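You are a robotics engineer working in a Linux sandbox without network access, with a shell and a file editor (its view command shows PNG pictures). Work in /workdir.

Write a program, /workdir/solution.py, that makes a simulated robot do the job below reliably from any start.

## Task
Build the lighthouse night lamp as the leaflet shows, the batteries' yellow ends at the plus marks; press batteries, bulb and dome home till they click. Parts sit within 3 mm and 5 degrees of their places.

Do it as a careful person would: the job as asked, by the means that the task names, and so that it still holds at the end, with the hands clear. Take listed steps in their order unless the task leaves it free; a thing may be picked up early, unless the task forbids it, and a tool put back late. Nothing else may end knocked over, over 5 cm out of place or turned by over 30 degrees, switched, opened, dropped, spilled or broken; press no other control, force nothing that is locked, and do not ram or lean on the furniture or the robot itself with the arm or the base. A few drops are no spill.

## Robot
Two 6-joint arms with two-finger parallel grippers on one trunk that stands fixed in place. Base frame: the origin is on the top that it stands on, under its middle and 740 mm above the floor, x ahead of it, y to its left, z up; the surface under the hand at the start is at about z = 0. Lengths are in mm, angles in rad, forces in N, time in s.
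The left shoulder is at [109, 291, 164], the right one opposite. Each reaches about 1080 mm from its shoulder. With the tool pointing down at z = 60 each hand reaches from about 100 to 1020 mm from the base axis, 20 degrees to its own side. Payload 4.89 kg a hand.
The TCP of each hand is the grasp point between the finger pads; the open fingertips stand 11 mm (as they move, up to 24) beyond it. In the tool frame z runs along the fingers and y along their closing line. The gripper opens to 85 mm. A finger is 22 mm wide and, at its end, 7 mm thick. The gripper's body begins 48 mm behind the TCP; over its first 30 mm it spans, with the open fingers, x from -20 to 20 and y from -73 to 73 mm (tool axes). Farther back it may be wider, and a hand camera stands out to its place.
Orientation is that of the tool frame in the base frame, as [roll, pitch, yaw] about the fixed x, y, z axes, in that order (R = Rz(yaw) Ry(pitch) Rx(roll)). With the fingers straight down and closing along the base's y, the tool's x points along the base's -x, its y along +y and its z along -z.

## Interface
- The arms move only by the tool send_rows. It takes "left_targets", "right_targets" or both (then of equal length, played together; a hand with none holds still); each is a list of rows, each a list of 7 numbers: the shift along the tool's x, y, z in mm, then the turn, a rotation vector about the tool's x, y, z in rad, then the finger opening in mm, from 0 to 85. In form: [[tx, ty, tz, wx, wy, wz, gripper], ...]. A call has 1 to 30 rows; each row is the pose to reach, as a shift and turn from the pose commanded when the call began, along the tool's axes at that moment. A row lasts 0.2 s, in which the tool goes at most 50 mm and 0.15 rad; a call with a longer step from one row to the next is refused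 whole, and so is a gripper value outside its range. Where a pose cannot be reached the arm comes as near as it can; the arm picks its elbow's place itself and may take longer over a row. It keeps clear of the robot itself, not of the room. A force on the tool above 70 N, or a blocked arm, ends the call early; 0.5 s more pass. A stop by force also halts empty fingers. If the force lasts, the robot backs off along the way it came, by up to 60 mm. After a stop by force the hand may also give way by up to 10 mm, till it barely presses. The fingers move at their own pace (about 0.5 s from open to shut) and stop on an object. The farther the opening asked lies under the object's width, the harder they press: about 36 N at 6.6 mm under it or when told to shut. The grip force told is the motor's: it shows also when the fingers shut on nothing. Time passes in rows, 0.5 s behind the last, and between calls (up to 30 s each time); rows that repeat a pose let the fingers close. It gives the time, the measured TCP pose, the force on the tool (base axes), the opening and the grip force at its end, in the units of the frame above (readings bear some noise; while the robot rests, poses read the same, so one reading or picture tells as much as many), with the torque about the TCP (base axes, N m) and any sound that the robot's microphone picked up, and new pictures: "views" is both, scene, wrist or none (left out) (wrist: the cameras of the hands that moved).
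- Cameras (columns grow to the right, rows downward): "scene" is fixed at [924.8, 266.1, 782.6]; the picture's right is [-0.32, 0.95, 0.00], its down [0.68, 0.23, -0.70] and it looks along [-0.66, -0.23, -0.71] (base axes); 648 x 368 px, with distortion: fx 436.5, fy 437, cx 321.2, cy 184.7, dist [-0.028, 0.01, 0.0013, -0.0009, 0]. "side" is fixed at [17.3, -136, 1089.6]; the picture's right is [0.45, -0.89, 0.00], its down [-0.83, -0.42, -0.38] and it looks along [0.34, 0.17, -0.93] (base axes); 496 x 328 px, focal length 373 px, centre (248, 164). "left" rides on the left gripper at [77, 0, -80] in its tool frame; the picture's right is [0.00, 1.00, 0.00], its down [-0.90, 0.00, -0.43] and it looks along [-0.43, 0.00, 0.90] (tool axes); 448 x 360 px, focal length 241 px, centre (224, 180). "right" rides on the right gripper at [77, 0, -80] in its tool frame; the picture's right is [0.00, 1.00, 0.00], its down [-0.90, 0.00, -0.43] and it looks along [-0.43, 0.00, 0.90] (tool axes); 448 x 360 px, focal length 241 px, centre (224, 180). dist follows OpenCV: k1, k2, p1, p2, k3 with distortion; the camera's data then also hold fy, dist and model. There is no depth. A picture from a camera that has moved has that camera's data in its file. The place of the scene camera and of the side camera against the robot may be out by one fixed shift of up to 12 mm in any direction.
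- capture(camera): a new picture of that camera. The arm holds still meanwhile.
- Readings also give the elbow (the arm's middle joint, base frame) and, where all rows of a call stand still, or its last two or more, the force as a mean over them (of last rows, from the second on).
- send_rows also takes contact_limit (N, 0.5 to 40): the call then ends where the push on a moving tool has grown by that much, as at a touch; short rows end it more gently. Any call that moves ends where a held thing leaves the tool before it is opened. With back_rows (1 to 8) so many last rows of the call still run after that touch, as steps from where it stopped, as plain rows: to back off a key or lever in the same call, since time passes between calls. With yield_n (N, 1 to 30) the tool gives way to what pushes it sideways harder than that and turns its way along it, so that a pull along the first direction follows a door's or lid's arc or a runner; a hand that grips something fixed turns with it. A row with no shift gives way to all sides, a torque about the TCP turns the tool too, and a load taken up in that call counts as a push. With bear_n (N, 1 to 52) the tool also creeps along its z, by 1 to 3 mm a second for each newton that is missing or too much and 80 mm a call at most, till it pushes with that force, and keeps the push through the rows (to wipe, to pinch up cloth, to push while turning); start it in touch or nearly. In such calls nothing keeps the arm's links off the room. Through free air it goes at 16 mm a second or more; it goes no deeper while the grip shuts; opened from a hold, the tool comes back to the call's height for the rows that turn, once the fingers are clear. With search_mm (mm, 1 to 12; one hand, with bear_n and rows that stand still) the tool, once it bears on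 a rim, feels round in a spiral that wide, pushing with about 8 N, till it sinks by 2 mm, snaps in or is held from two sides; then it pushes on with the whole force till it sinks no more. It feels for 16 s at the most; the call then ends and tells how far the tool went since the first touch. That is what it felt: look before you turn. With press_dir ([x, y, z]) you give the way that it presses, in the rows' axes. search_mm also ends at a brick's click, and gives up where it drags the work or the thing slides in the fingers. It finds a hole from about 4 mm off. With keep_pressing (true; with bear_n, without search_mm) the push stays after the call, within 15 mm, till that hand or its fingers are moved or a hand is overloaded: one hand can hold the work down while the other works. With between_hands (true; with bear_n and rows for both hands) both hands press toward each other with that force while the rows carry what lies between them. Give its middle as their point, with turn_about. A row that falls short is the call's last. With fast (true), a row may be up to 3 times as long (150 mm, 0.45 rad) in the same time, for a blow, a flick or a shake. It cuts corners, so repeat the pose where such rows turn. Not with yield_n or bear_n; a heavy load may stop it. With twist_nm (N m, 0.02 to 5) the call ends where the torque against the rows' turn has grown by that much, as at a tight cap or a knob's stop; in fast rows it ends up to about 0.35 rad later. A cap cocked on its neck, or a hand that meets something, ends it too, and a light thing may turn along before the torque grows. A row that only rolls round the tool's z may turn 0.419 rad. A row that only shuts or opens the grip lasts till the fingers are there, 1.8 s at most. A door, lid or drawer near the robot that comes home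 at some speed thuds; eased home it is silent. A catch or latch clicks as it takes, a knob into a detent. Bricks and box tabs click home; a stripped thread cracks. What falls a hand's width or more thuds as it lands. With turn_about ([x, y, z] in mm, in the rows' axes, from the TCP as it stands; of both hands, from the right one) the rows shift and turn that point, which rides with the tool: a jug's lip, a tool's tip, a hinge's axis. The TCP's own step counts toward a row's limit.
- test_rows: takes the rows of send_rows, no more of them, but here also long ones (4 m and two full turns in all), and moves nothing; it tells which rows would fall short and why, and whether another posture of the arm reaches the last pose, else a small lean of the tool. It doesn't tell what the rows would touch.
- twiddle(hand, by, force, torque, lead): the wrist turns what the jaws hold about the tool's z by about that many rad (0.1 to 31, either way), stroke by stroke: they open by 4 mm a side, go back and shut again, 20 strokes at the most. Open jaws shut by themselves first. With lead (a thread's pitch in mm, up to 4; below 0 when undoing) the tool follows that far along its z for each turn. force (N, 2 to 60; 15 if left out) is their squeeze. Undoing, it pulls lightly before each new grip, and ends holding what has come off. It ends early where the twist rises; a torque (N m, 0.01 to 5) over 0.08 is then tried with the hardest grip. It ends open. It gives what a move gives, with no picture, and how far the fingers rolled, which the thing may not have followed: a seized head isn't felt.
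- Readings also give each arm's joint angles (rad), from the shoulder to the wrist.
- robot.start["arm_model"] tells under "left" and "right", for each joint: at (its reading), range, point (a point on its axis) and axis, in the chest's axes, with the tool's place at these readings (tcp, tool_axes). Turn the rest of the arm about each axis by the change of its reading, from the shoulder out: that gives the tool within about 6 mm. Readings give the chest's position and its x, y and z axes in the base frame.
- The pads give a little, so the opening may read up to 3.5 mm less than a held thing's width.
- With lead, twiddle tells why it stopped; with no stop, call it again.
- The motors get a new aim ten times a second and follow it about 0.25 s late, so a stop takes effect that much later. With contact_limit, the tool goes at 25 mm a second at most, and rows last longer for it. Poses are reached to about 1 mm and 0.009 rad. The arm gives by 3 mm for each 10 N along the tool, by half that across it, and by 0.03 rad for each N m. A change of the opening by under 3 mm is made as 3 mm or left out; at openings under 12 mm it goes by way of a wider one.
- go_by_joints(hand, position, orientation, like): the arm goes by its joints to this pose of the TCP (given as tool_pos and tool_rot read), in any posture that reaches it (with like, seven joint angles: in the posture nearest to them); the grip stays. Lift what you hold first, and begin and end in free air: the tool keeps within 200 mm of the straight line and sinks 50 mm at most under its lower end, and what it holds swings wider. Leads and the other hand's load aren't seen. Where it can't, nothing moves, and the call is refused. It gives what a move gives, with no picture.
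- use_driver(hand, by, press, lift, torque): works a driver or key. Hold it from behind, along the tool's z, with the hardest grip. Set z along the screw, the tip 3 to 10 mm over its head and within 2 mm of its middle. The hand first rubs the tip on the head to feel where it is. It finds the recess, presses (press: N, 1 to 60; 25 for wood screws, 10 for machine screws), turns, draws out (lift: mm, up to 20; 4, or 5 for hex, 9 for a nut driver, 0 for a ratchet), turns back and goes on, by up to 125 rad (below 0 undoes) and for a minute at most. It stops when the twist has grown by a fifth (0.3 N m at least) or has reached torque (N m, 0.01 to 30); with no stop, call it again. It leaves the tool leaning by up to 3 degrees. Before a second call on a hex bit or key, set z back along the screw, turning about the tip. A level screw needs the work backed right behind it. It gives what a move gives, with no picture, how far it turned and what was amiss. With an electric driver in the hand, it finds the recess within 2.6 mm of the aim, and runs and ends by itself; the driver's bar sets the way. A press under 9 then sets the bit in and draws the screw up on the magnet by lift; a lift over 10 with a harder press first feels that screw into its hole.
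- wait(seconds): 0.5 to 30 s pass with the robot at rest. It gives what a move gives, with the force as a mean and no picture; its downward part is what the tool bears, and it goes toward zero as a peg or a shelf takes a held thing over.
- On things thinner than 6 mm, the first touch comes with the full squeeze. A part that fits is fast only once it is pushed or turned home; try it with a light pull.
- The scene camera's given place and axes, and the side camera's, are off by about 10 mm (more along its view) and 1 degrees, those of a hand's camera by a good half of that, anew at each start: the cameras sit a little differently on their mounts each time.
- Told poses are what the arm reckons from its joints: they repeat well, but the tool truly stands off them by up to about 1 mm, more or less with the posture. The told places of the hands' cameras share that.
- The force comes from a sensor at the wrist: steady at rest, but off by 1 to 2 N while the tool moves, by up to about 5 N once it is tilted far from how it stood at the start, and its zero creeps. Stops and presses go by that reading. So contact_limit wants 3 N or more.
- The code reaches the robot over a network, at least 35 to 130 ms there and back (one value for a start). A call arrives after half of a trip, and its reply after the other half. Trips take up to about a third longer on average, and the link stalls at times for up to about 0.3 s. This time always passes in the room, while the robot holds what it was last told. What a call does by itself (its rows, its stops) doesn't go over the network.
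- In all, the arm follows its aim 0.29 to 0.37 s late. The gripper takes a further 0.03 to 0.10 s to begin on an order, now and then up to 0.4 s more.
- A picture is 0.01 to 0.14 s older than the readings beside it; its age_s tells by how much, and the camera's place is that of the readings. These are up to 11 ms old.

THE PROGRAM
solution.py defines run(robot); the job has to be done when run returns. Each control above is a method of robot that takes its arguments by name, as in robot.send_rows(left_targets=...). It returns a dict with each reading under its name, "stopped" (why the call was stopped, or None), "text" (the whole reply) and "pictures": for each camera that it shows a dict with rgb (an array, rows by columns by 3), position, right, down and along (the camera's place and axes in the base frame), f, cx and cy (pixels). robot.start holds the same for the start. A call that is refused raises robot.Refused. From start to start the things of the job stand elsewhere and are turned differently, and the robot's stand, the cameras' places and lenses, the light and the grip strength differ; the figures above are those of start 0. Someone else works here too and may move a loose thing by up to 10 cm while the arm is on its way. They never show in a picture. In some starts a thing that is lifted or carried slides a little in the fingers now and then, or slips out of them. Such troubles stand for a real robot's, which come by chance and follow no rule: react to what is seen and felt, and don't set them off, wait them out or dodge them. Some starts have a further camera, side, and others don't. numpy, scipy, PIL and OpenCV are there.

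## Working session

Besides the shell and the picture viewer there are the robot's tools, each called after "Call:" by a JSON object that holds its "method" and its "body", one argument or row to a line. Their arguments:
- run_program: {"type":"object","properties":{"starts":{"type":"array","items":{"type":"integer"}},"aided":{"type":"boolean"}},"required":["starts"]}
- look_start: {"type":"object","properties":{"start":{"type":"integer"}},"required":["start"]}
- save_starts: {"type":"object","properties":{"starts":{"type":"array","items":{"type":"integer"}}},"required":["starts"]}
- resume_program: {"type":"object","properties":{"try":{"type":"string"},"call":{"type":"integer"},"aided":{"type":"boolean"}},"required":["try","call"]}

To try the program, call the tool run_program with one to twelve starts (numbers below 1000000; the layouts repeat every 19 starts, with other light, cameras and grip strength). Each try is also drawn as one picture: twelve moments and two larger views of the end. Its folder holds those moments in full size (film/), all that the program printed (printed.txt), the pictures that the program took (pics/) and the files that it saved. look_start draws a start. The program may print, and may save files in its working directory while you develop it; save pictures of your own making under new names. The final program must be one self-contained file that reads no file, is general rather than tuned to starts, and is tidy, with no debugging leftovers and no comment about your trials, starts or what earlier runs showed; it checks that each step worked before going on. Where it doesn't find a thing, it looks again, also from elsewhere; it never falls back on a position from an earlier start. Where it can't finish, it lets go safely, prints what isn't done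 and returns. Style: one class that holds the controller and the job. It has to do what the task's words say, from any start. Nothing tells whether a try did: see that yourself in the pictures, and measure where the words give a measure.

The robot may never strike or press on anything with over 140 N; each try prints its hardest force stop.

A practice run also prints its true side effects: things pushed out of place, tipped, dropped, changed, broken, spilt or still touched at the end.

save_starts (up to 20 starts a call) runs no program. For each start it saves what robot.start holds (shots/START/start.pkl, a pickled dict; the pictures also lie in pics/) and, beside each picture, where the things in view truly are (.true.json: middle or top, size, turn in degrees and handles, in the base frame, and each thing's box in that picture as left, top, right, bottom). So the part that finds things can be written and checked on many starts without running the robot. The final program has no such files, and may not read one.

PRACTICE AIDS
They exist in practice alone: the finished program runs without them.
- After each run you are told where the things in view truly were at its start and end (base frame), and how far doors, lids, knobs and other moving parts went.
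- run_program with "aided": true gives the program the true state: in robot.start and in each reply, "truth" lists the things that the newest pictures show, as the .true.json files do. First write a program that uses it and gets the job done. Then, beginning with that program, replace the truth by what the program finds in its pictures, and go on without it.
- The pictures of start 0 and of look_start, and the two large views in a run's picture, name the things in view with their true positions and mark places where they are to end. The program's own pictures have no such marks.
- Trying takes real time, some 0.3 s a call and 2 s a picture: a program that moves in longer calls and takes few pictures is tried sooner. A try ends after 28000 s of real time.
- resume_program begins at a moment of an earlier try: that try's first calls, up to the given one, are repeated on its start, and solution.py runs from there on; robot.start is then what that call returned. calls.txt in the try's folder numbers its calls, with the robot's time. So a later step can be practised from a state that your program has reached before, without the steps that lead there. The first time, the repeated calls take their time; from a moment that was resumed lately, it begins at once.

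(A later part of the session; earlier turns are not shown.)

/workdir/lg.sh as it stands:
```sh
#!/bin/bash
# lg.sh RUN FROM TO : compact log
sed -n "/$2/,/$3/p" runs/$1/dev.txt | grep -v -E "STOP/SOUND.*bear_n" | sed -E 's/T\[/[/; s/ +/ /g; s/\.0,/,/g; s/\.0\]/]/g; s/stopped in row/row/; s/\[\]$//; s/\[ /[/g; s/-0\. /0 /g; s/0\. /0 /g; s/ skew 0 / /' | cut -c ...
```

Call:
{"method": "run_program", "body": {
  "starts": [3]
}}

```text
start 3: the program ran to its end; ended at 74 s after 271 calls; force stops 0; side effects: none; picture: runs/019_start3/film.png
truly, at the start (base frame, mm): keeper house middle [395.0, -230.0, 29.0], turned -90.0 degrees; house roof middle [417.0, -374.0, 32.0], turned -67.0 degrees; widest tower ring middle [455.0, 174.0, 27.0], turned 101.0 degrees; second widest tower ring middle [432.0, 349.0, 27.0], turned 124.0 degrees; second narrowest tower ring middle [415.0, 260.0, 27.0], turned -90.0 degrees; narrowest tower ring middle [320.0, 160.0, 27.0], turned -90.0 degrees; lantern gallery middle [305.0, -355.0, 20.0], turned -90.0 degrees; lantern tube middle [235.0, 260.0, 25.0], turned -90.0 degrees; poplar tree middle [132.0, 194.0, 28.0], turned -134.0 degrees; poplar tree middle [208.0, -36.0, 37.0], turned -104.0 degrees; lamp battery middle [174.0, -286.0, 12.0], turned -7.0 degrees; lamp battery middle [169.0, -227.0, 7.0], turned -160.0 degrees; lantern bulb middle [158.0, 317.0, 7.0], turned 134.0 degrees; lantern dome middle [196.0, -435.0, 20.0], turned -14.0 degrees; lighthouse leaflet middle [600.0, -30.0, 133.0], turned -90.0 degrees; lighthouse island base middle [335.0, -30.0, 26.0], turned -90.0 degrees
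truly, at the end (base frame, mm): keeper house middle [395.0, -230.0, 29.0], turned -90.0 degrees; house roof middle [417.0, -374.0, 32.0], turned -67.0 degrees; widest tower ring middle [455.0, 174.0, 27.0], turned 101.0 degrees; second widest tower ring middle [432.0, 349.0, 27.0], turned 124.0 degrees; second narrowest tower ring middle [415.0, 260.0, 27.0], turned -90.0 degrees; narrowest tower ring middle [320.0, 160.0, 27.0], turned -90.0 degrees; lantern gallery middle [305.0, -355.0, 20.0], turned -90.0 degrees; lantern tube middle [235.0, 260.0, 25.0], turned -90.0 degrees; poplar tree middle [132.0, 194.0, 28.0], turned -134.0 degrees; poplar tree middle [208.0, -36.0, 37.0], turned -104.0 degrees; lamp battery middle [174.0, -286.0, 12.0], turned -7.0 degrees; lamp battery middle [169.0, -227.0, 7.0], turned -160.0 degrees; lantern bulb middle [158.0, 317.0, 7.0], turned 134.0 degrees; lantern dome middle [196.0, -435.0, 20.0], turned -14.0 degrees
right 0 -20 0 169(-9)? 172(-6)? 175(-3)? 177(-1)? 175(-3)? 164(-14)?
right 0 -20 30 111(-5)? 111(-5)? 112(-4)? 112(-4)? 112(-4)? 111(-5)
right 0 -20 45 91(-20) 94(-17) 104(-7) 115(4) 115(4) 108(-1)
right 0 -20 60 85(-26) 91(-20) 108(-3) 117(6) 117(6) 108(-1)
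right 0 -20 70 79(None) 89(-22) 115(4) 118(7) 117(6) 110(0)
right 0 -60 0 172(-6)? 175(-3)? 178(0)? 180(2)? 178(0)? 172(-6)?
right 0 -60 30 115(-1)? 115(-1)? 117(1)? 123(7) 126(10) 126(10)
right 0 -60 45 101(-10) 107(-4) 115(4) 129(18) 129(18) 123(13)
right 0 -60 60 95(-16) 104(-7) 121(10) 131(20) 131(20) 123(13)
right 0 -60 70 88(-23) 102(-9) 129(18) 131(20) 131(20) 124(14)
no right -90
right 24 -20 0 169(-9)? 172(-6)? 175(-3)? 177(-1)? 175(-3)? 164(-14)?
right 24 -20 30 111(-5)? 112(-4)? 113(-3)? 115(-1)? 118(2)? 115(-1)
right 24 -20 45 94(-16) 98(-12) 108(-2) 121(11) 121(11) 112(3)
right 24 -20 60 88(-22) 96(-14) 114(4) 123(13) 123(13) 114(5)
right 24 -20 70 80(None) 95(-15) 121(11) 123(13) 123(13) 115(6)
right 24 -60 0 172(-6)? 175(-3)? 178(0)? 180(2)? 178(0)? 172(-6)?
right 24 -60 30 115(-1)? 115(-1)? 117(1)? 124(8) 126(10) 126(10)
right 24 -60 45 99(-11) 107(-3) 117(7) 130(20) 129(19) 124(15)
right 24 -60 60 94(-16) 104(-6) 121(11) 131(21) 131(21) 123(14)
right 24 -60 70 86(-24) 102(-8) 129(19) 131(21) 131(21) 124(15)
no right -90
left 0 -20 0  r2  r2  r2  r2  r2 196(-12)
left 0 -20 30 123(None) 121(None) 124(-12) 124(-12) 126(-7) 126(3)
left 0 -20 45 92(-19) 95(-16) 104(-7) 117(6) 117(6) 108(-1)
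left 0 -20 60 85(-26) 92(-19) 110(-1) 118(7) 118(7) 110(0)
left 0 -20 70 79(-32) 91(-20) 117(6) 118(7) 118(7) 111(1)
left 0 20 0  r2  r2  r2  r2  r2 194(-15)
left 0 20 30 121(None) 121(None) 123(-13) 124(-12) 126(-7) 124(1)
left 0 20 45 101(-10) 105(-6) 115(4) 129(18) 129(18) 120(10)
left 0 20 60 94(-17) 104(-7) 121(10) 130(19) 130(19) 120(10)
left 0 20 70 88(-23) 102(-9) 129(18) 130(19) 130(19) 121(11)
left 24 -20 0  r2  r2  r2  r2  r2 196(-12)
left 24 -20 30 123(None) 121(None) 123(-13) 124(-12) 126(-7) 126(3)
left 24 -20 45 94(-16) 98(-12) 108(-2) 121(11) 121(11) 114(5)
left 24 -20 60 88(-22) 96(-14) 114(4) 123(13) 123(13) 114(5)
left 24 -20 70 80(-30) 95(-15) 121(11) 123(13) 123(13) 115(6)
left 24 20 0  r2  r2  r2  r2  r2 196(-12)
left 24 20 30 123(None) 121(None) 124(-12) 126(-10) 126(-7) 126(3)
left 24 20 45 99(-11) 105(-5) 115(5) 129(19) 129(19) 121(12)
left 24 20 60 92(-18) 102(-8) 120(10) 130(20) 130(20) 121(12)
left 24 20 70 85(-25) 99(-11) 127(17) 130(20) 130(20) 123(14)
```

```bash
cd /workdir; ./lg.sh 018_start111 "PLACED gallery" "PLACED bulb" 160 | grep -v -E " (aim|built|last) " | awk '/felt/{printf "%s ", $4; f=1; next} {if(f)print ""; f=0; print}' | head -64
```

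```text
680s v97 PLACED gallery [349, 84, 160] err[0.3 0.4 -0.5] tilt 0 yaw -37.0
686s v99 refit bulb sc 0.66 sh 2.0 rest None [188. 400.1 11.1] d [3.4 -1.4 4. ] tilt 67.7 yaw -4.4 [185, 401, 9] err[2.1 -0.7 1.7] tilt 114 yaw -151.0
686s v99 plan bulb stage [236. 365. 14.] right cost 4.27 w 14/24 lean 38/30 [15.6 0 28.1]
700s v100 gripped 14.1 14 [-0.1 -0.4 -0.5] [1.1, 0.1, 1.2] 33.6
706s v101 hold sc 0.77 sh 0.78 [0.2 0.1 0.2] [0 0 -0.] w 14.1 [236, 365, 67] err[-0.1 0.2 1.9] tilt 179 yaw -116.0
709s v102 hold sc 0.79 sh 0.78 [0.2 0.1 0.1] [0 0 -0.] w 14.1 [235, 365, 37] err[0.2 -0.2 1.8] tilt 179 yaw -115.0
5.42 6.22 6.52 6.22 6.22 6.82 
744s v103 hold sc 0.79 sh 0.78 [0.2 0.1 0.1] [0 0 0.] w 14.1 [236, 366, 32] err[0.8 0.1 2.5] tilt 179 yaw -116.0
5.93 6.53 6.73 6.13 5.73 6.93 
774s v104 hold sc 0.80 sh 0.78 [0.2 0.1 0.1] [0 0 0.] w 14.1 [236, 363, 33] err[-0.2 -0.1 1.3] tilt 179 yaw -116.0
6.92 7.12 7.02 7.32 6.92 7.22 
809s v105 hold sc 0.82 sh 0.78 [0.2 0.1 0.1] [0 0 0.] w 14.1 [235, 362, 33] err[0.1 -0.5 1.6] tilt 179 yaw -116.0
7.12 7.02 
827s v106 hold sc 0.76 sh 0.78 [0 0.1 0 ] [0 0 0.] w 14.1 [186, 400, 55] err[1.1 -0.4 0.4] tilt 113 yaw -154.0
-0.03 
854s v110 refit bulb sc 0.52 sh 2.0 rest None [187.5 399.7 10.7] d [-0.6 0 -0.1] tilt 66.8 yaw 165.8 [186, 400, 9] err[0.6 -0.1 1.3] tilt 114 yaw -153.0
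854s v110 plan bulb stage [236. 365. 14.] right cost 4.18 w 14/24 lean 37/30 [15.6 0 28.1]
869s v111 gripped 14.1 14 [-0.1 -0.1 0.6] [0.5, 0.1, 0.6] 34.8
876s v112 hold sc 0.79 sh 0.88 [0.2 0.1 0.2] [0 0 -0.] w 14.1 [236, 366, 68] err[-0.1 -0.3 1.7] tilt 179 yaw -117.0
879s v113 hold sc 0.81 sh 0.88 [0.2 0.1 0.1] [0 0 -0.] w 14.1 [234, 365, 37] err[0.6 0.2 1.8] tilt 179 yaw -117.0
5.25 5.15 5.65 5.55 5.95 5.95 
910s v114 hold sc 0.81 sh 0.88 [0.2 0.1 0.1] [0 0 -0.] w 14.1 [236, 366, 32] err[0.5 0.1 1.5] tilt 180 yaw -118.0
5.07 6.67 5.37 5.27 5.47 5.57 
940s v115 hold sc 0.76 sh 0.88 [0.2 0.1 0.2] [0 0 -0.] w 14.1 [235, 364, 32] err[0 0.2 0.6] tilt 179 yaw -118.0
6.05 6.45 6.25 6.45 5.95 6.35 
978s v116 hold sc 0.80 sh 0.88 [0.2 0.1 0.2] [0 0 -0.] w 14.1 [235, 362, 32] err[0.2 -0.2 1.9] tilt 179 yaw -119.0
6.46 6.46 
998s v117 hold sc 0.69 sh 0.85 [0 0.1 0 ] [0 0 0.] w 14.1 [186, 400, 55] err[0.5 -0.1 0.5] tilt 113 yaw -155.0
-0.13 
1024s v121 refit bulb sc 0.57 sh 2.0 rest None [186.5 399.6 10.1] d [0 0.1 -0.2] tilt 69.0 yaw 165.6 [185, 400, 9] err[0.6 -0.2 0.8] tilt 113 yaw -157.0
1024s v121 plan bulb stage [236. 365. 14.] right cost 4.42 w 14/24 lean 39/30 [15.6 0 28.1]
1039s v122 gripped 14.1 14 [-0.2 -0.3 0.2] [1.2, 0.4, 1.2] 33.4
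1046s v123 hold sc 0.73 sh 0.80 [0.1 0.1 0 ] [0 0 -0.] w 14.1 [236, 365, 68] err[-0.2 0.4 1.6] tilt 178 yaw -120.0
1049s v124 hold sc 0.75 sh 0.80 [0.1 0.1 -0.1] [0 0 -0.] w 14.1 [234, 365, 37] err[0.9 -0.1 1.8] tilt 178 yaw -120.0
5.05 5.85 6.05 5.95 6.15 6.35 
1081s v125 hold sc 0.71 sh 0.80 [0 0.1 -0.1] [0 0 -0.] w 14.1 [236, 366, 32] err[0.6 -0.1 1.7] tilt 179 yaw -120.0
5.16 6.26 6.06 5.66 6.26 5.76 
1119s v126 hold sc 0.76 sh 0.76 [0 0.1 -0.1] [0 0 -0.] w 13.6 [235, 364, 32] err[0.3 -0.4 1.2] tilt 179 yaw -121.0
6.66 6.66 6.76 6.86 6.16 6.96 
1150s v127 hold sc 0.80 sh 0.76 [0 0.1 -0.1] [0 0 -0.] w 13.6 [234, 362, 32] err[-0.1 -0.2 2. ] tilt 179 yaw -121.0
6.17 6.47 
1165s v128 hold sc 0.67 sh 0.76 [-0.1 0.1 -0.1] [0 0 -0.] w 13.6 [185, 400, 55] err[1.4 0 0.5] tilt 112 yaw -160.0
-0.2 
1192s v132 refit bulb sc 0.54 sh 2.0 rest None [185.8 399.4 10.2] d [-0.7 -0.1 0.1] tilt 67.3 yaw -7.0 [184, 400, 9] err[0.9 -0.4 0.8] tilt 113 yaw -160.0
1192s v132 plan bulb stage [236. 365. 14.] right cost 4.25 w 14/24 lean 37/30 [16.1 0 30.3]
1208s v133 gripped 14.1 14 [-0.3 0.6 -0.3] [1.2, 0.6, 0.9] 34.5
1216s v134 hold sc 0.60 sh 0.88 [0.1 0.1 0 ] [0 0 0.] w 14.1 [235, 365, 68] err[0.7 0.1 1.3] tilt 179 yaw -118.0
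1219s v135 hold sc 0.72 sh 0.88 [0.1 0.1 0 ] [0 0 -0.] w 14.1 [235, 365, 37] err[0.4 0 1.5] tilt 180 yaw -117.0
4.52 5.32 5.02 5.32 5.02 6.22 
1250s v136 hold sc 0.67 sh 0.88 [0 0.1 -0.1] [0 0 0.] w 14.1 [237, 366, 33] err[-0.2 0.2 0.5] tilt 180 yaw -118.0
4.56 6.16 5.26 5.36 5.06 5.86 
1281s v137 hold sc 0.74 sh 0.88 [0 0.1 -0.1] [0 0 -0.] w 14.1 [235, 364, 32] err[0.2 -0.4 1. ] tilt 179 yaw -118.0
6.24 6.44 6.54 6.44 6.44 6.34 
1314s v138 hold sc 0.72 sh 0.88 [0 0.1 0 ] [0 0 0.] w 14.1 [234, 363, 32] err[0.4 -0.2 1.5] tilt 179 yaw -119.0
6.34 5.54 
1331s v139 hold sc 0.56 sh 0.85 [-0.1 0.1 -0.1] [0 0 -0.] w 14.1 [185, 400, 54] err[0.5 0 0.4] tilt 112 yaw -155.0
-0.01 
1356s v143 refit bulb sc 0.60 sh 2.0 rest None [186.2 399.5 10.2] d [0.5 -0.1 0.1] tilt 69.6 yaw 165.7 [184, 400, 9] err[1.3 -0.3 0.8] tilt 112 yaw -156.0
1356s v143 plan bulb stage [236. 365. 14.] right cost 4.42 w 14/24 lean 40/30 [16.1 0 30.3]
1370s v144 gripped 14.1 14 [-0.1 -0.4 0.3] [1, 1, 1.4] 34.0
1376s v145 hold sc 0.74 sh 0.85 [0.3 0.1 0.1] [0 0 -0.] w 14.1 [235, 365, 67] err[0.7 -0.3 1.9] tilt 178 yaw -119.0
1379s v146 hold sc 0.72 sh 0.83 [0.3 0 0.1] [0 0 -0.] w 14.1 [235, 365, 37] err[0.3 -0.5 1.7] tilt 178 yaw -119.0
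5.17 5.57 5.87 5.47 5.77 6.17 
1409s v147 hold sc 0.73 sh 0.83 [0.2 0.1 0 ] [0 0 -0.] w 14.1 [236, 366, 32] err[0.8 -0.2 1.6] tilt 179 yaw -119.0
```

```bash
cd /workdir; python3 ev.py 018_start111:100:101h:110:112h:106h;  ./lg.sh 018_start111 "PLACED gallery" "PLACED bulb" 160 | grep -E "refit|plan" | tail -14
```

```text
1540s v159 refit bulb sc 0.57 sh 2.0 rest None [186.9 398.8 10.8] d [0.3 -0.2 0 ] tilt 68.6 yaw 168.1 [184, 400, 9] err[2. -1. 1.4] tilt 112 yaw -158.0
1540s v159 plan bulb stage [236. 365. 14.] right cost 4.27 w 14/24 lean 39/30 [14.9 0 29.3]
1564s v164 refit bulb sc 0.60 sh 2.0 rest None [186.3 399.3 10 ] d [-0.6 0.5 -0.8] tilt 69.7 yaw 165.6 [184, 400, 9] err[1.4 -0.5 0.7] tilt 112 yaw -158.0
1564s v164 plan bulb stage [236. 365. 14.] right cost 4.44 w 14/24 lean 40/30 [16.1 0 30.3]
1727s v175 refit bulb sc 0.59 sh 2.0 rest None [186.2 399.1 10.2] d [0.1 -0.1 0.1] tilt 69.2 yaw 167.4 [184, 400, 9] err[1.3 -0.7 0.9] tilt 112 yaw -155.0
1727s v175 plan bulb stage [236. 365. 14.] right cost 4.35 w 14/24 lean 39/30 [16.1 0 30.3]
1902s v186 refit bulb sc 0.58 sh 2.0 rest None [185.8 400 9.8] d [-0.2 0 -0.5] tilt 70.5 yaw 170.8 [184, 400, 9] err[0.9 0.2 0.5] tilt 112 yaw -155.0
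1902s v186 plan bulb stage [236. 365. 14.] right cost 4.41 w 14/24 lean 41/30 [16.1 0 30.3]
1927s v191 refit bulb sc 0.76 sh 2.0 rest None [182.4 400.5 8.7] d [-3.4 0.5 -1.1] tilt 110.1 yaw 168.5 [184, 400, 9] err[-0.7 0.3 0 ] tilt 112 yaw -155.0
1927s v191 plan bulb stage [304. 353. 16.] right cost 4.84 w 14/24 lean 10/30 [20.6 0 9.6]
1972s v195 refit bulb sc 0.60 sh 2.0 rest 1 [314.6 360.1 16. ] d [-0.5 0.3 0.2] tilt 90.0 yaw 31.1 [313, 359, 16] err[0.7 0.6 0 ] tilt 90 yaw 120.0
1972s v195 plan bulb stage [236. 365. 14.] left cost 6.57 w 14/24 lean 45/45 [19.1 0 28.2]
2102s v202 refit bulb sc 0.62 sh 2.0 rest 0 [235.2 365.2 25.3] d [-0.5 -3.2 0.1] tilt 0.0 yaw -93.6 [235, 365, 24] err[0.2 0.2 0.3] tilt 0 yaw -109.0
2102s v202 plan bulb direct right cost 0.65 w 14/24 lean 0/0 [0 0 33.5]
```

View /workdir/v/a.png

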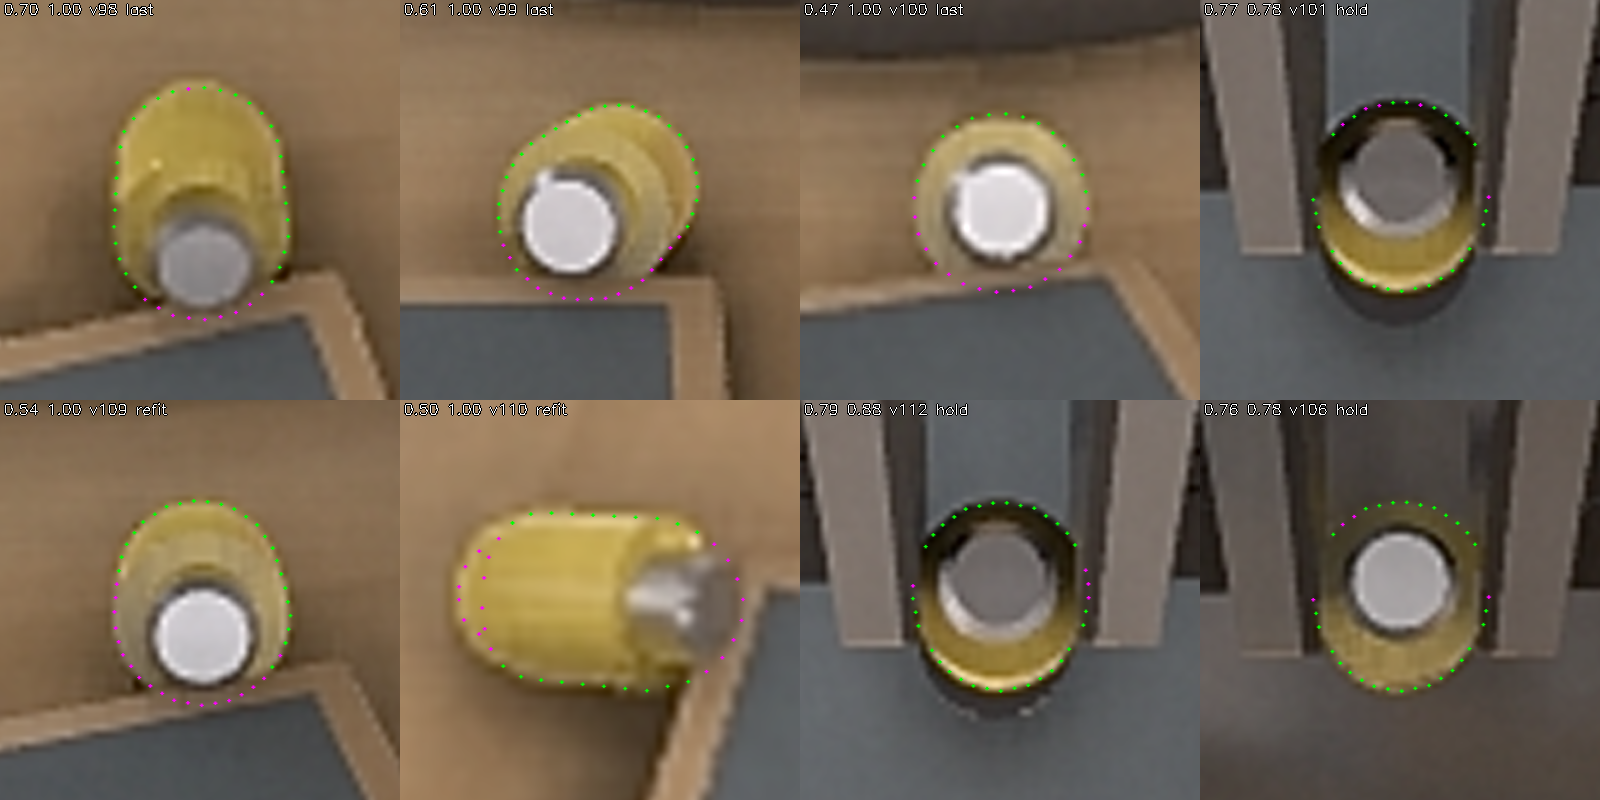

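```bash
cd /workdir; ./lg.sh 018_start101 "plan widest" "PLACED widest" 165 | grep -v -E " (aim) " | awk '/felt/{printf "%s ", $4; f=1; next} {if(f)print ""; f=0; print}' | head -24; echo; ./lg.sh 018_start104 "plan tube" "PLACED tube" 165 | grep -v -E " (aim) " | awk '/felt/{printf "%s ", $4; f=1; next} {if(f)print ""; f=0; print}' | head -16; echo; ./lg.sh 018_start97 "plan tube" "PLACED tube" 165 | grep -v -E " (aim) " | awk '/felt/{printf "%s ", $4; f=1; next} {if(f)print ""; f=0; print}' | head -8;  echo; ./lg.sh 018_start97 "plan tree" "PLACED widest" 165 | grep -v -E " (aim) " | awk '/felt/{printf "%s ", $4; f=1; next} {if(f)print ""; f=0; print}' | head -24
```

```text
535s v68 plan widest ring direct left cost 0.19 w 57/67 lean 0/0 [0 0 23.3]
540s v69 last widest ring sc 0.77 sh 4.0 rest - [415.7 114.8 27.1] d [-0.1 0.2 0 ] tilt 0.0 yaw 3.3 [415, 115, 27] err[0.7 -0.2 0 ] tilt 0 yaw -90.0
546s v69 gripped 57.2 57 [0.2 0.1 0.2] [-1.5, 0.6, 0.1] 30.5
550s v70 hold sc 0.69 sh 1.00 [-0.1 -0.1 0.8] [0 0 -0.] w 57.2 [348, -15, 92] err[0.3 -0.6 -1.1] tilt 0 yaw -108.0
553s v71 hold sc 0.80 sh 1.00 [0 -0.1 0.8] [0 0 -0.] w 57.2 [350, -17, 63] err[-0.2 -0.2 -0.9] tilt 0 yaw -108.0
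-0.49 
560s v71 in at (0, 0) [349.6 -17.4 28.7]
573s v73 refit widest ring sc 0.83 sh 2.0 rest 0 [349.9 -17.1 46.3] d [0.3 0.3 -0.5] tilt 0.2 yaw -94.9 [349, -17, 47] err[0.9 -0.1 -0.8] tilt 0 yaw -109.0
573s v73 plan widest ring direct left cost 0.40 w 57/67 lean 0/0 [0 0 25.8]
582s v74 last widest ring sc 0.79 sh 4.0 rest - [349.9 -17.4 46.3] d [0 -0.3 0 ] tilt 0.2 yaw -95.1 [349, -17, 47] err[0.9 -0.4 -0.8] tilt 0 yaw -109.0
587s v74 gripped 56.8 57 [0.2 -0.3 0.6] [-0.5, 0.6, -0.4] 31.3
591s v75 hold sc 0.82 sh 0.99 [-0.1 -0.1 0.1] [0 0 0.] w 56.8 [348, -16, 93] err[0.5 -0.3 -1. ] tilt 1 yaw -103.0
594s v76 hold sc 0.83 sh 0.99 [0 -0.1 0 ] [0 0 0.] w 56.8 [350, -16, 62] err[0.3 -0.7 -0.5] tilt 0 yaw -103.0
-0.42 
602s v76 in at (0, 0) [349.9 -17.2 28.5]
613s v78 refit widest ring sc 0.84 sh 2.0 rest 0 [349.7 -17.6 46.3] d [-0.2 -0.4 -0.3] tilt 0.2 yaw 0.4 [349, -17, 47] err[0.7 -0.6 -0.8] tilt 0 yaw -103.0
613s v78 plan widest ring direct left cost 0.34 w 57/67 lean 0/0 [0 0 23.3]
618s v79 last widest ring sc 0.82 sh 4.0 rest - [349.9 -17.5 46.3] d [0.1 0 0 ] tilt 0.2 yaw 0.8 [349, -17, 47] err[0.9 -0.5 -0.8] tilt 0 yaw -103.0
625s v79 gripped 57.2 57 [0.4 0.1 0.3] [-0.7, 0.4, -0.3] 31.1
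628s v80 hold sc 0.69 sh 0.99 [0 -0.2 0.3] [0 0 -0.] w 57.2 [348, -15, 92] err[-0.2 -0.5 -0.5] tilt 0 yaw -104.0
632s v81 hold sc 0.82 sh 0.99 [0 -0.2 0.4] [0 0 -0.] w 57.2 [349, -16, 63] err[0.4 -1.1 -0.9] tilt 0 yaw -104.0
3.1 
638s v81 in at (0, 0) [349.8 -17.5 28.8]
649s v83 refit widest ring sc 0.79 sh 2.0 rest 0 [349.7 -17.2 47.1] d [-0.1 0.2 0.2] tilt 0.0 yaw -2.4 [349, -17, 47] err[0.7 -0.2 0 ] tilt 0 yaw -104.0

855s v111 plan tube direct right cost 0.38 w 33/43 lean 0/0 [0 0 35.]
860s v112 last tube sc 0.53 sh 4.0 rest - [218.1 302.2 25. ] d [-0.1 0.1 0 ] tilt 0.0 yaw -3.6 [217, 304, 25] err[1.1 -1.8 0 ] tilt 0 yaw 15.0
870s v114 built bulb sc 0.67 sh 1.9 rest - [348.5 -16.2 175.8] d [0.1 0.1 0.9] tilt 0.5 yaw -90.3 [349, -17, 174] err[-0.5 0.8 0.8] tilt 0 yaw -15.0
882s v116 refit tube sc 0.71 sh 2.0 rest 0 [217.2 303.5 25. ] d [-1. 1.4 0 ] tilt 0.0 yaw -6.0 [217, 304, 25] err[0.2 -0.5 0 ] tilt 0 yaw 15.0
882s v116 plan tube direct right cost 0.38 w 33/43 lean 0/0 [0 0 35.]
887s v117 last tube sc 0.42 sh 4.0 rest - [217.2 303.5 25. ] d [0 0 0.] tilt 0.0 yaw -6.2 [214, 301, 25] err[3.2 2.5 0 ] tilt 0 yaw 15.0
898s v119 built bulb sc 0.73 sh 1.9 rest - [348.4 -16.5 175.5] d [0 -0.1 0.6] tilt 0.4 yaw -89.9 [349, -17, 174] err[-0.5 0.5 0.5] tilt 0 yaw -15.0
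910s v121 refit tube sc 0.74 sh 2.0 rest 0 [213.9 301.3 24.9] d [-3.3 -2.2 0 ] tilt 0.0 yaw -1.9 [214, 301, 25] err[-0.1 0.3 0 ] tilt 0 yaw 15.0
910s v121 plan tube direct right cost 0.37 w 33/43 lean 0/0 [0 0 35.]
914s v122 last tube sc 0.71 sh 4.0 rest - [213.8 301.1 24.9] d [-0.1 -0.1 0 ] tilt 0.0 yaw -2.1 [214, 301, 25] err[-0.2 0.1 0 ] tilt 0 yaw 15.0
919s v122 gripped 32.7 33 [-0.1 -0.1 -0.2] [-0.1, -1.4, -0.6] 48.8
925s v123 hold sc 0.74 sh 0.77 [0.1 0 -0.1] [0 0 -0.] w 32.7 [349, -15, 220] err[0.4 -0.4 0.6] tilt 0 yaw -13.0
928s v124 hold sc 0.78 sh 0.77 [0.2 0 -0.2] [0 0 -0.] w 32.7 [349, -16, 191] err[-0.1 -0.4 0 ] tilt 0 yaw -13.0
0.63 
935s v124 in at (0, 0) [348.8 -16.1 160.7]
944s v126 built tube sc 0.66 sh 1.9 rest - [349.2 -16.4 177.3] d [0.4 -0.3 0.7] tilt 0.4 yaw -90.4 [349, -16, 177] err[0.2 -0.4 0.3] tilt 0 yaw -13.0

1122s v124 plan tube direct right cost 0.38 w 33/43 lean 0/0 [0 0 35.]
1127s v125 last tube sc 0.58 sh 4.0 rest - [113.6 268.6 15.9] d [0.1 0 0 ] tilt 0.0 yaw -4.6 [114, 269, 16] err[-0.4 -0.4 0 ] tilt 0 yaw -50.0
1133s v125 gripped 32.8 33 [0.1 -0.2 -0.2] [0.2, 0.6, 0.6] 29.4
1139s v126 hold sc 0.33 sh 0.79 [0.3 -0.2 0.3] [0 0 -0.] w 32.8 [349, -16, 222] err[-0.7 -0.7 -0.4] tilt 1 yaw -91.0
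1145s v127 hold sc 0.63 sh 0.79 [0.3 -0.3 0.1] [0 0 0.] w 32.8 [114, 270, 62] err[-0.3 -0.7 -0.1] tilt 0 yaw -50.0
-0.03 
1165s v129 built bulb sc 0.57 sh 1.9 rest - [347.8 -15.8 175.3] d [0.2 -0.8 0.4] tilt 0.4 yaw -90.0 [349, -15, 174] err[-1.2 -0.8 0.3] tilt 0 yaw -165.0
1177s v131 refit tube sc 0.56 sh 2.0 rest 0 [113.3 269. 15.9] d [-0.3 0.5 0 ] tilt 0.0 yaw 3.9 [114, 269, 16] err[-0.7 0 0 ] tilt 0 yaw -50.0

304s v43 plan tree direct left cost 0.14 w 23.5/34 lean 0/0 [0 0 41.7]
312s v44 last tree sc 0.75 sh 4.0 rest - [161.3 -79.6 27.8] d [-0.1 0.1 0 ] tilt 0.0 yaw 9.7 [161, -80, 28] err[0.3 0.4 0 ] tilt 0 yaw -7.0
320s v44 gripped 24.0 23.5 [0.3 -0.2 0 ] [-0.4, -0.2, 0.4] 29.6
325s v45 hold sc 0.63 sh 0.83 [0.4 -0.1 0.1] [0 0 0.] w 24.0 [282, -57, 103] err[-0.2 0.2 -0.6] tilt 0 yaw 13.0
328s v46 hold sc 0.62 sh 0.83 [0.4 0 0.2] [0 0 0.] w 24.0 [284, -58, 74] err[-0.8 0.2 -0.2] tilt 0 yaw 13.0
7.07 7.07 8.97 8.07 7.17 6.97 
362s v47 hold sc 0.58 sh 0.83 [0.3 0 0.1] [0 0 0.] w 24.0 [282, -57, 68] err[0.4 0.2 -0.1] tilt 0 yaw 13.0
7.68 8.98 7.88 8.28 6.88 8.88 
399s v48 hold sc 0.62 sh 0.85 [0.3 -0.1 0 ] [0 0 0.] w 24.0 [285, -58, 69] err[-0.5 0.1 -0.3] tilt 0 yaw 13.0
7.29 8.99 7.89 8.99 6.59 9.09 
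439s v49 hold sc 0.62 sh 0.85 [0.4 -0.1 0.1] [0 0 0.] w 24.0 [286, -59, 69] err[-0.4 0.5 -0.2] tilt 0 yaw 13.0
8.25 8.05 
458s v50 hold sc 0.70 sh 0.85 [0.4 -0.1 0.1] [0 0 0.] w 24.0 [161, -80, 73] err[-0.1 1.1 -0.2] tilt 1 yaw -8.0
-0.26 
475s v52 refit tree sc 0.80 sh 2.0 rest 0 [161.3 -79.4 27.8] d [0.2 0.1 0.3] tilt 0.0 yaw 8.9 [162, -80, 28] err[-0.7 0.6 0 ] tilt 0 yaw -7.0
475s v52 plan tree direct left cost 0.11 w 23.5/34 lean 0/0 [0 0 41.7]
481s v53 last tree sc 0.77 sh 4.0 rest - [161.4 -79.4 27.8] d [0.1 0 0 ] tilt 0.0 yaw 8.9 [162, -80, 28] err[-0.6 0.6 0 ] tilt 0 yaw -7.0
489s v53 gripped 23.2 23.5 [-0.8 0.3 -0.4] [0.3, 0.1, 0.4] 29.4
494s v54 hold sc 0.70 sh 0.75 [0.3 -0.1 0 ] [0 0 -0.] w 23.2 [283, -59, 102] err[-0.8 1.3 0 ] tilt 0 yaw -1.0
497s v55 hold sc 0.67 sh 0.75 [0.3 -0.1 0 ] [0 0 -0.] w 23.2 [284, -59, 74] err[-0.7 1.1 0.4] tilt 0 yaw -1.0
8.44 7.44 9.34 8.44 7.84 7.14 
531s v56 hold sc 0.68 sh 0.73 [0.3 -0.1 -0.1] [0 0 -0.] w 23.2 [282, -57, 68] err[-0.7 0.4 0.4] tilt 0 yaw -1.0
7.85 9.15 8.05 9.35 0.35 
558s v56 in at (1, -1) [281.8 -57.9 28.7]
```

```bash
cd /workdir; python3 - <<'E'
import glob,re,collections
st=collections.defaultdict(list)
for f in sorted(glob.glob('runs/01[5678]_*/dev.txt')):
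    k=None;n=0
    for l in open(f):
        m=re.search(r' plan (.*?) (direct|stage|None)',l)
        if m:
            if k and n>1: st[k].append(f'X{n}')
            k=m.group(1)+('' if m.group(2)=='direct' else ' S'); n=0
        if ' felt ' in l: n+=1
        m=re.search(r'in at \((.*?)\)',l)
        if m: st[k].append(str(n) if n==1 else f'{n}({m.group(1).replace(" ","")})'); n=0
for k,v in st.items(): print(k,'ones',v.count('1'),[x for x in v if x!='1'])
E
grep -E "holder" runs/018_start101/dev.txt runs/018_start97/dev.txt; ./lg.sh 018_start101 "plan widest" "PLACED widest" 165 | grep -E " (aim) " | head -3; ./lg.sh 018_start97 "plan tree" "PLACED widest" 165 | grep -E " (aim) " | head -12
```

```text
battery ones 46 ['2(1,0)']
house ones 22 ['2(1,0)']
roof ones 23 []
tree ones 17 ['2(1,0)', '2(1,0)', '2(1,0)', '2(1,0)', '5(0,-1)', '6(2,0)', '7(0,0)', '2(1,0)', '2(1,0)', '15(2,1.2)', '2(1,0)', '4(0,1)', '4(0,1)', '2(1,0)', '2(1,0)', '2(1,0)', '2(1,0)', '2(1,0)', '6(2,0)', 'X20', '2(1,0)', '5(0,-1)', '2(1,0)', '2(1,0)', '2(1,0)', '9(1,1)', '7(0,0)', 'X21', '11(1,-1)', '2(1,0)', '2(1,0)']
widest ring ones 26 ['2(1,0)']
second widest ring ones 22 ['2(1,0)', '2(1,0)']
second narrowest ring ones 24 []
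narrowest ring ones 24 []
gallery ones 24 []
bulb S ones 13 ['4(0,1)', '9(1,1)', '6(2,0)', '6(2,0)', '2(1,0)', 'X21', '3(-1,0)', '6(2,0)', '2(1,0)', 'X21', '2(1,0)', '9(1,1)', '2(1,0)', '2(1,0)', '13(3,0)', '15(2,1.2)', '6(2,0)', '6(2,0)', '6(2,0)', '2(1,0)', '2(1,0)', '6(2,0)', '2(1,0)', '11(1,-1)', '4(0,1)', '3(-1,0)', '2(1,0)', '2(1,0)', '7(0,0)', '2(1,0)', '7(0,0)', 'X21', 'X21', 'X21', 'X21', 'X21', 'X21', 'X21', '14(-3,0)', '4(0,1)']
bulb ones 16 ['4(0,1)', '2(1,0)', '2(1,0)', '2(1,0)', '2(1,0)', '4(0,1)']
tube ones 20 ['2(1,0)', '2(1,0)']
dome ones 25 ['7(0,0)']
runs/018_start101/dev.txt:81s v13 holder 0.74 4 [-344.8  -97.9   -0. ] [334.2 -79.3   9. ] -89.93
runs/018_start97/dev.txt:81s v13 holder 0.75 3 [-346.   -99.8   -0. ] [334.5 -80.2   9. ] -90.01
550s v70 aim sc 0.74 sh 0.40 [1.33 -2.04 -0.23] -0.18
553s v71 aim sc 0.75 sh 0.81 [1.26 -2.03 -0.31] -0.2
591s v75 aim sc 0.78 sh 0.40 [1.6 -1.83 -0.41] -0.1
325s v45 aim sc 0.79 sh 0.54 [1.09 0.36 -0.09] -0.01
328s v46 aim sc 0.77 sh 1.05 [0.96 0.24 -0.13] -0.03
362s v47 aim sc 0.77 sh 1.05 [0.96 0.24 -0.13] -0.03
399s v48 aim sc 0.77 sh 1.05 [0.96 0.24 -0.13] -0.03
439s v49 aim sc 0.77 sh 1.05 [0.96 0.24 -0.13] -0.03
494s v54 aim sc 0.80 sh 0.54 [1.03 0.2 -0.24] -0.05
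497s v55 aim sc 0.78 sh 1.05 [0.91 0.2 -0.27] -0.06
531s v56 aim sc 0.78 sh 1.05 [0.91 0.2 -0.27] -0.06
598s v62 aim sc 0.46 sh 0.22 [1.19 -0.01 -0.09] -0.13
601s v63 aim sc 0.83 sh 0.40 [1.23 -0.14 -0.19] -0.13
658s v69 aim sc 0.55 sh 0.25 [0.82 1.17 -0.51] 0.1
662s v70 aim sc 0.85 sh 0.41 [0.82 1.27 -0.61] 0.19
```

```bash
cd /workdir && ls && wc -l src/* && cat mk.py && cat ed.py
```

```text
Pbase.pkl
Pparts.pkl
cal.pkl
cal0.py
cal_s0.pkl
dev.py
dev.txt
ed.py
ev.py
explore.py
fitbase.py
fitparts.py
gaps.py
holds.py
kin0.py
lg.sh
lib0.py
mk.py
mk0.py
mock.py
pics
rect.py
runs
sheet.py
shots
solution.py
src
src_v1
src_v2
src_v3
start0
t
tb.py
th.py
tmp.py
tmp2.py
tp.py
ts.py
tz.py
v
vlib.py
x1.py
x_col.py
x_flip.py
   133 src/10_geometry.py
   170 src/20_robot.py
    36 src/30_shapes.py
   124 src/35_kit.py
   199 src/40_vision.py
   258 src/45_search.py
    51 src/48_grips.py
   200 src/50_looking.py
   202 src/60_motion.py
   466 src/70_handling.py
  1839 total
import sys,glob,re
s=''.join(open(f).read() for f in sorted(glob.glob('src/*.py')))
if 'final' in sys.argv:
    s=''.join(l for l in s.splitlines(True) if '#DEV' not in l)
else:
    s=s.replace('#DEVCODE\n',open('dev.py').read())
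    for f in sys.argv[1:]: s+=open(f).read()
open('solution.py','w').write(s)
compile(s,'solution.py','exec')
def sub(f,a,b,n=1):
    f={'G':'src/10_geometry.py','R':'src/20_robot.py','SH':'src/30_shapes.py','K':'src/35_kit.py','V':'src/40_vision.py','F':'src/45_search.py','GR':'src/48_grips.py','L':'src/50_looking.py','M':'src/60_motion.py','H':'src/70_handling.py','D':'dev.py'}.get(f,f)
    s=open(f).read(); assert s.count(a)>=1,(f,a); open(f,'w').write(s.replace(a,b) if n==0 else s.replace(a,b,n))
```

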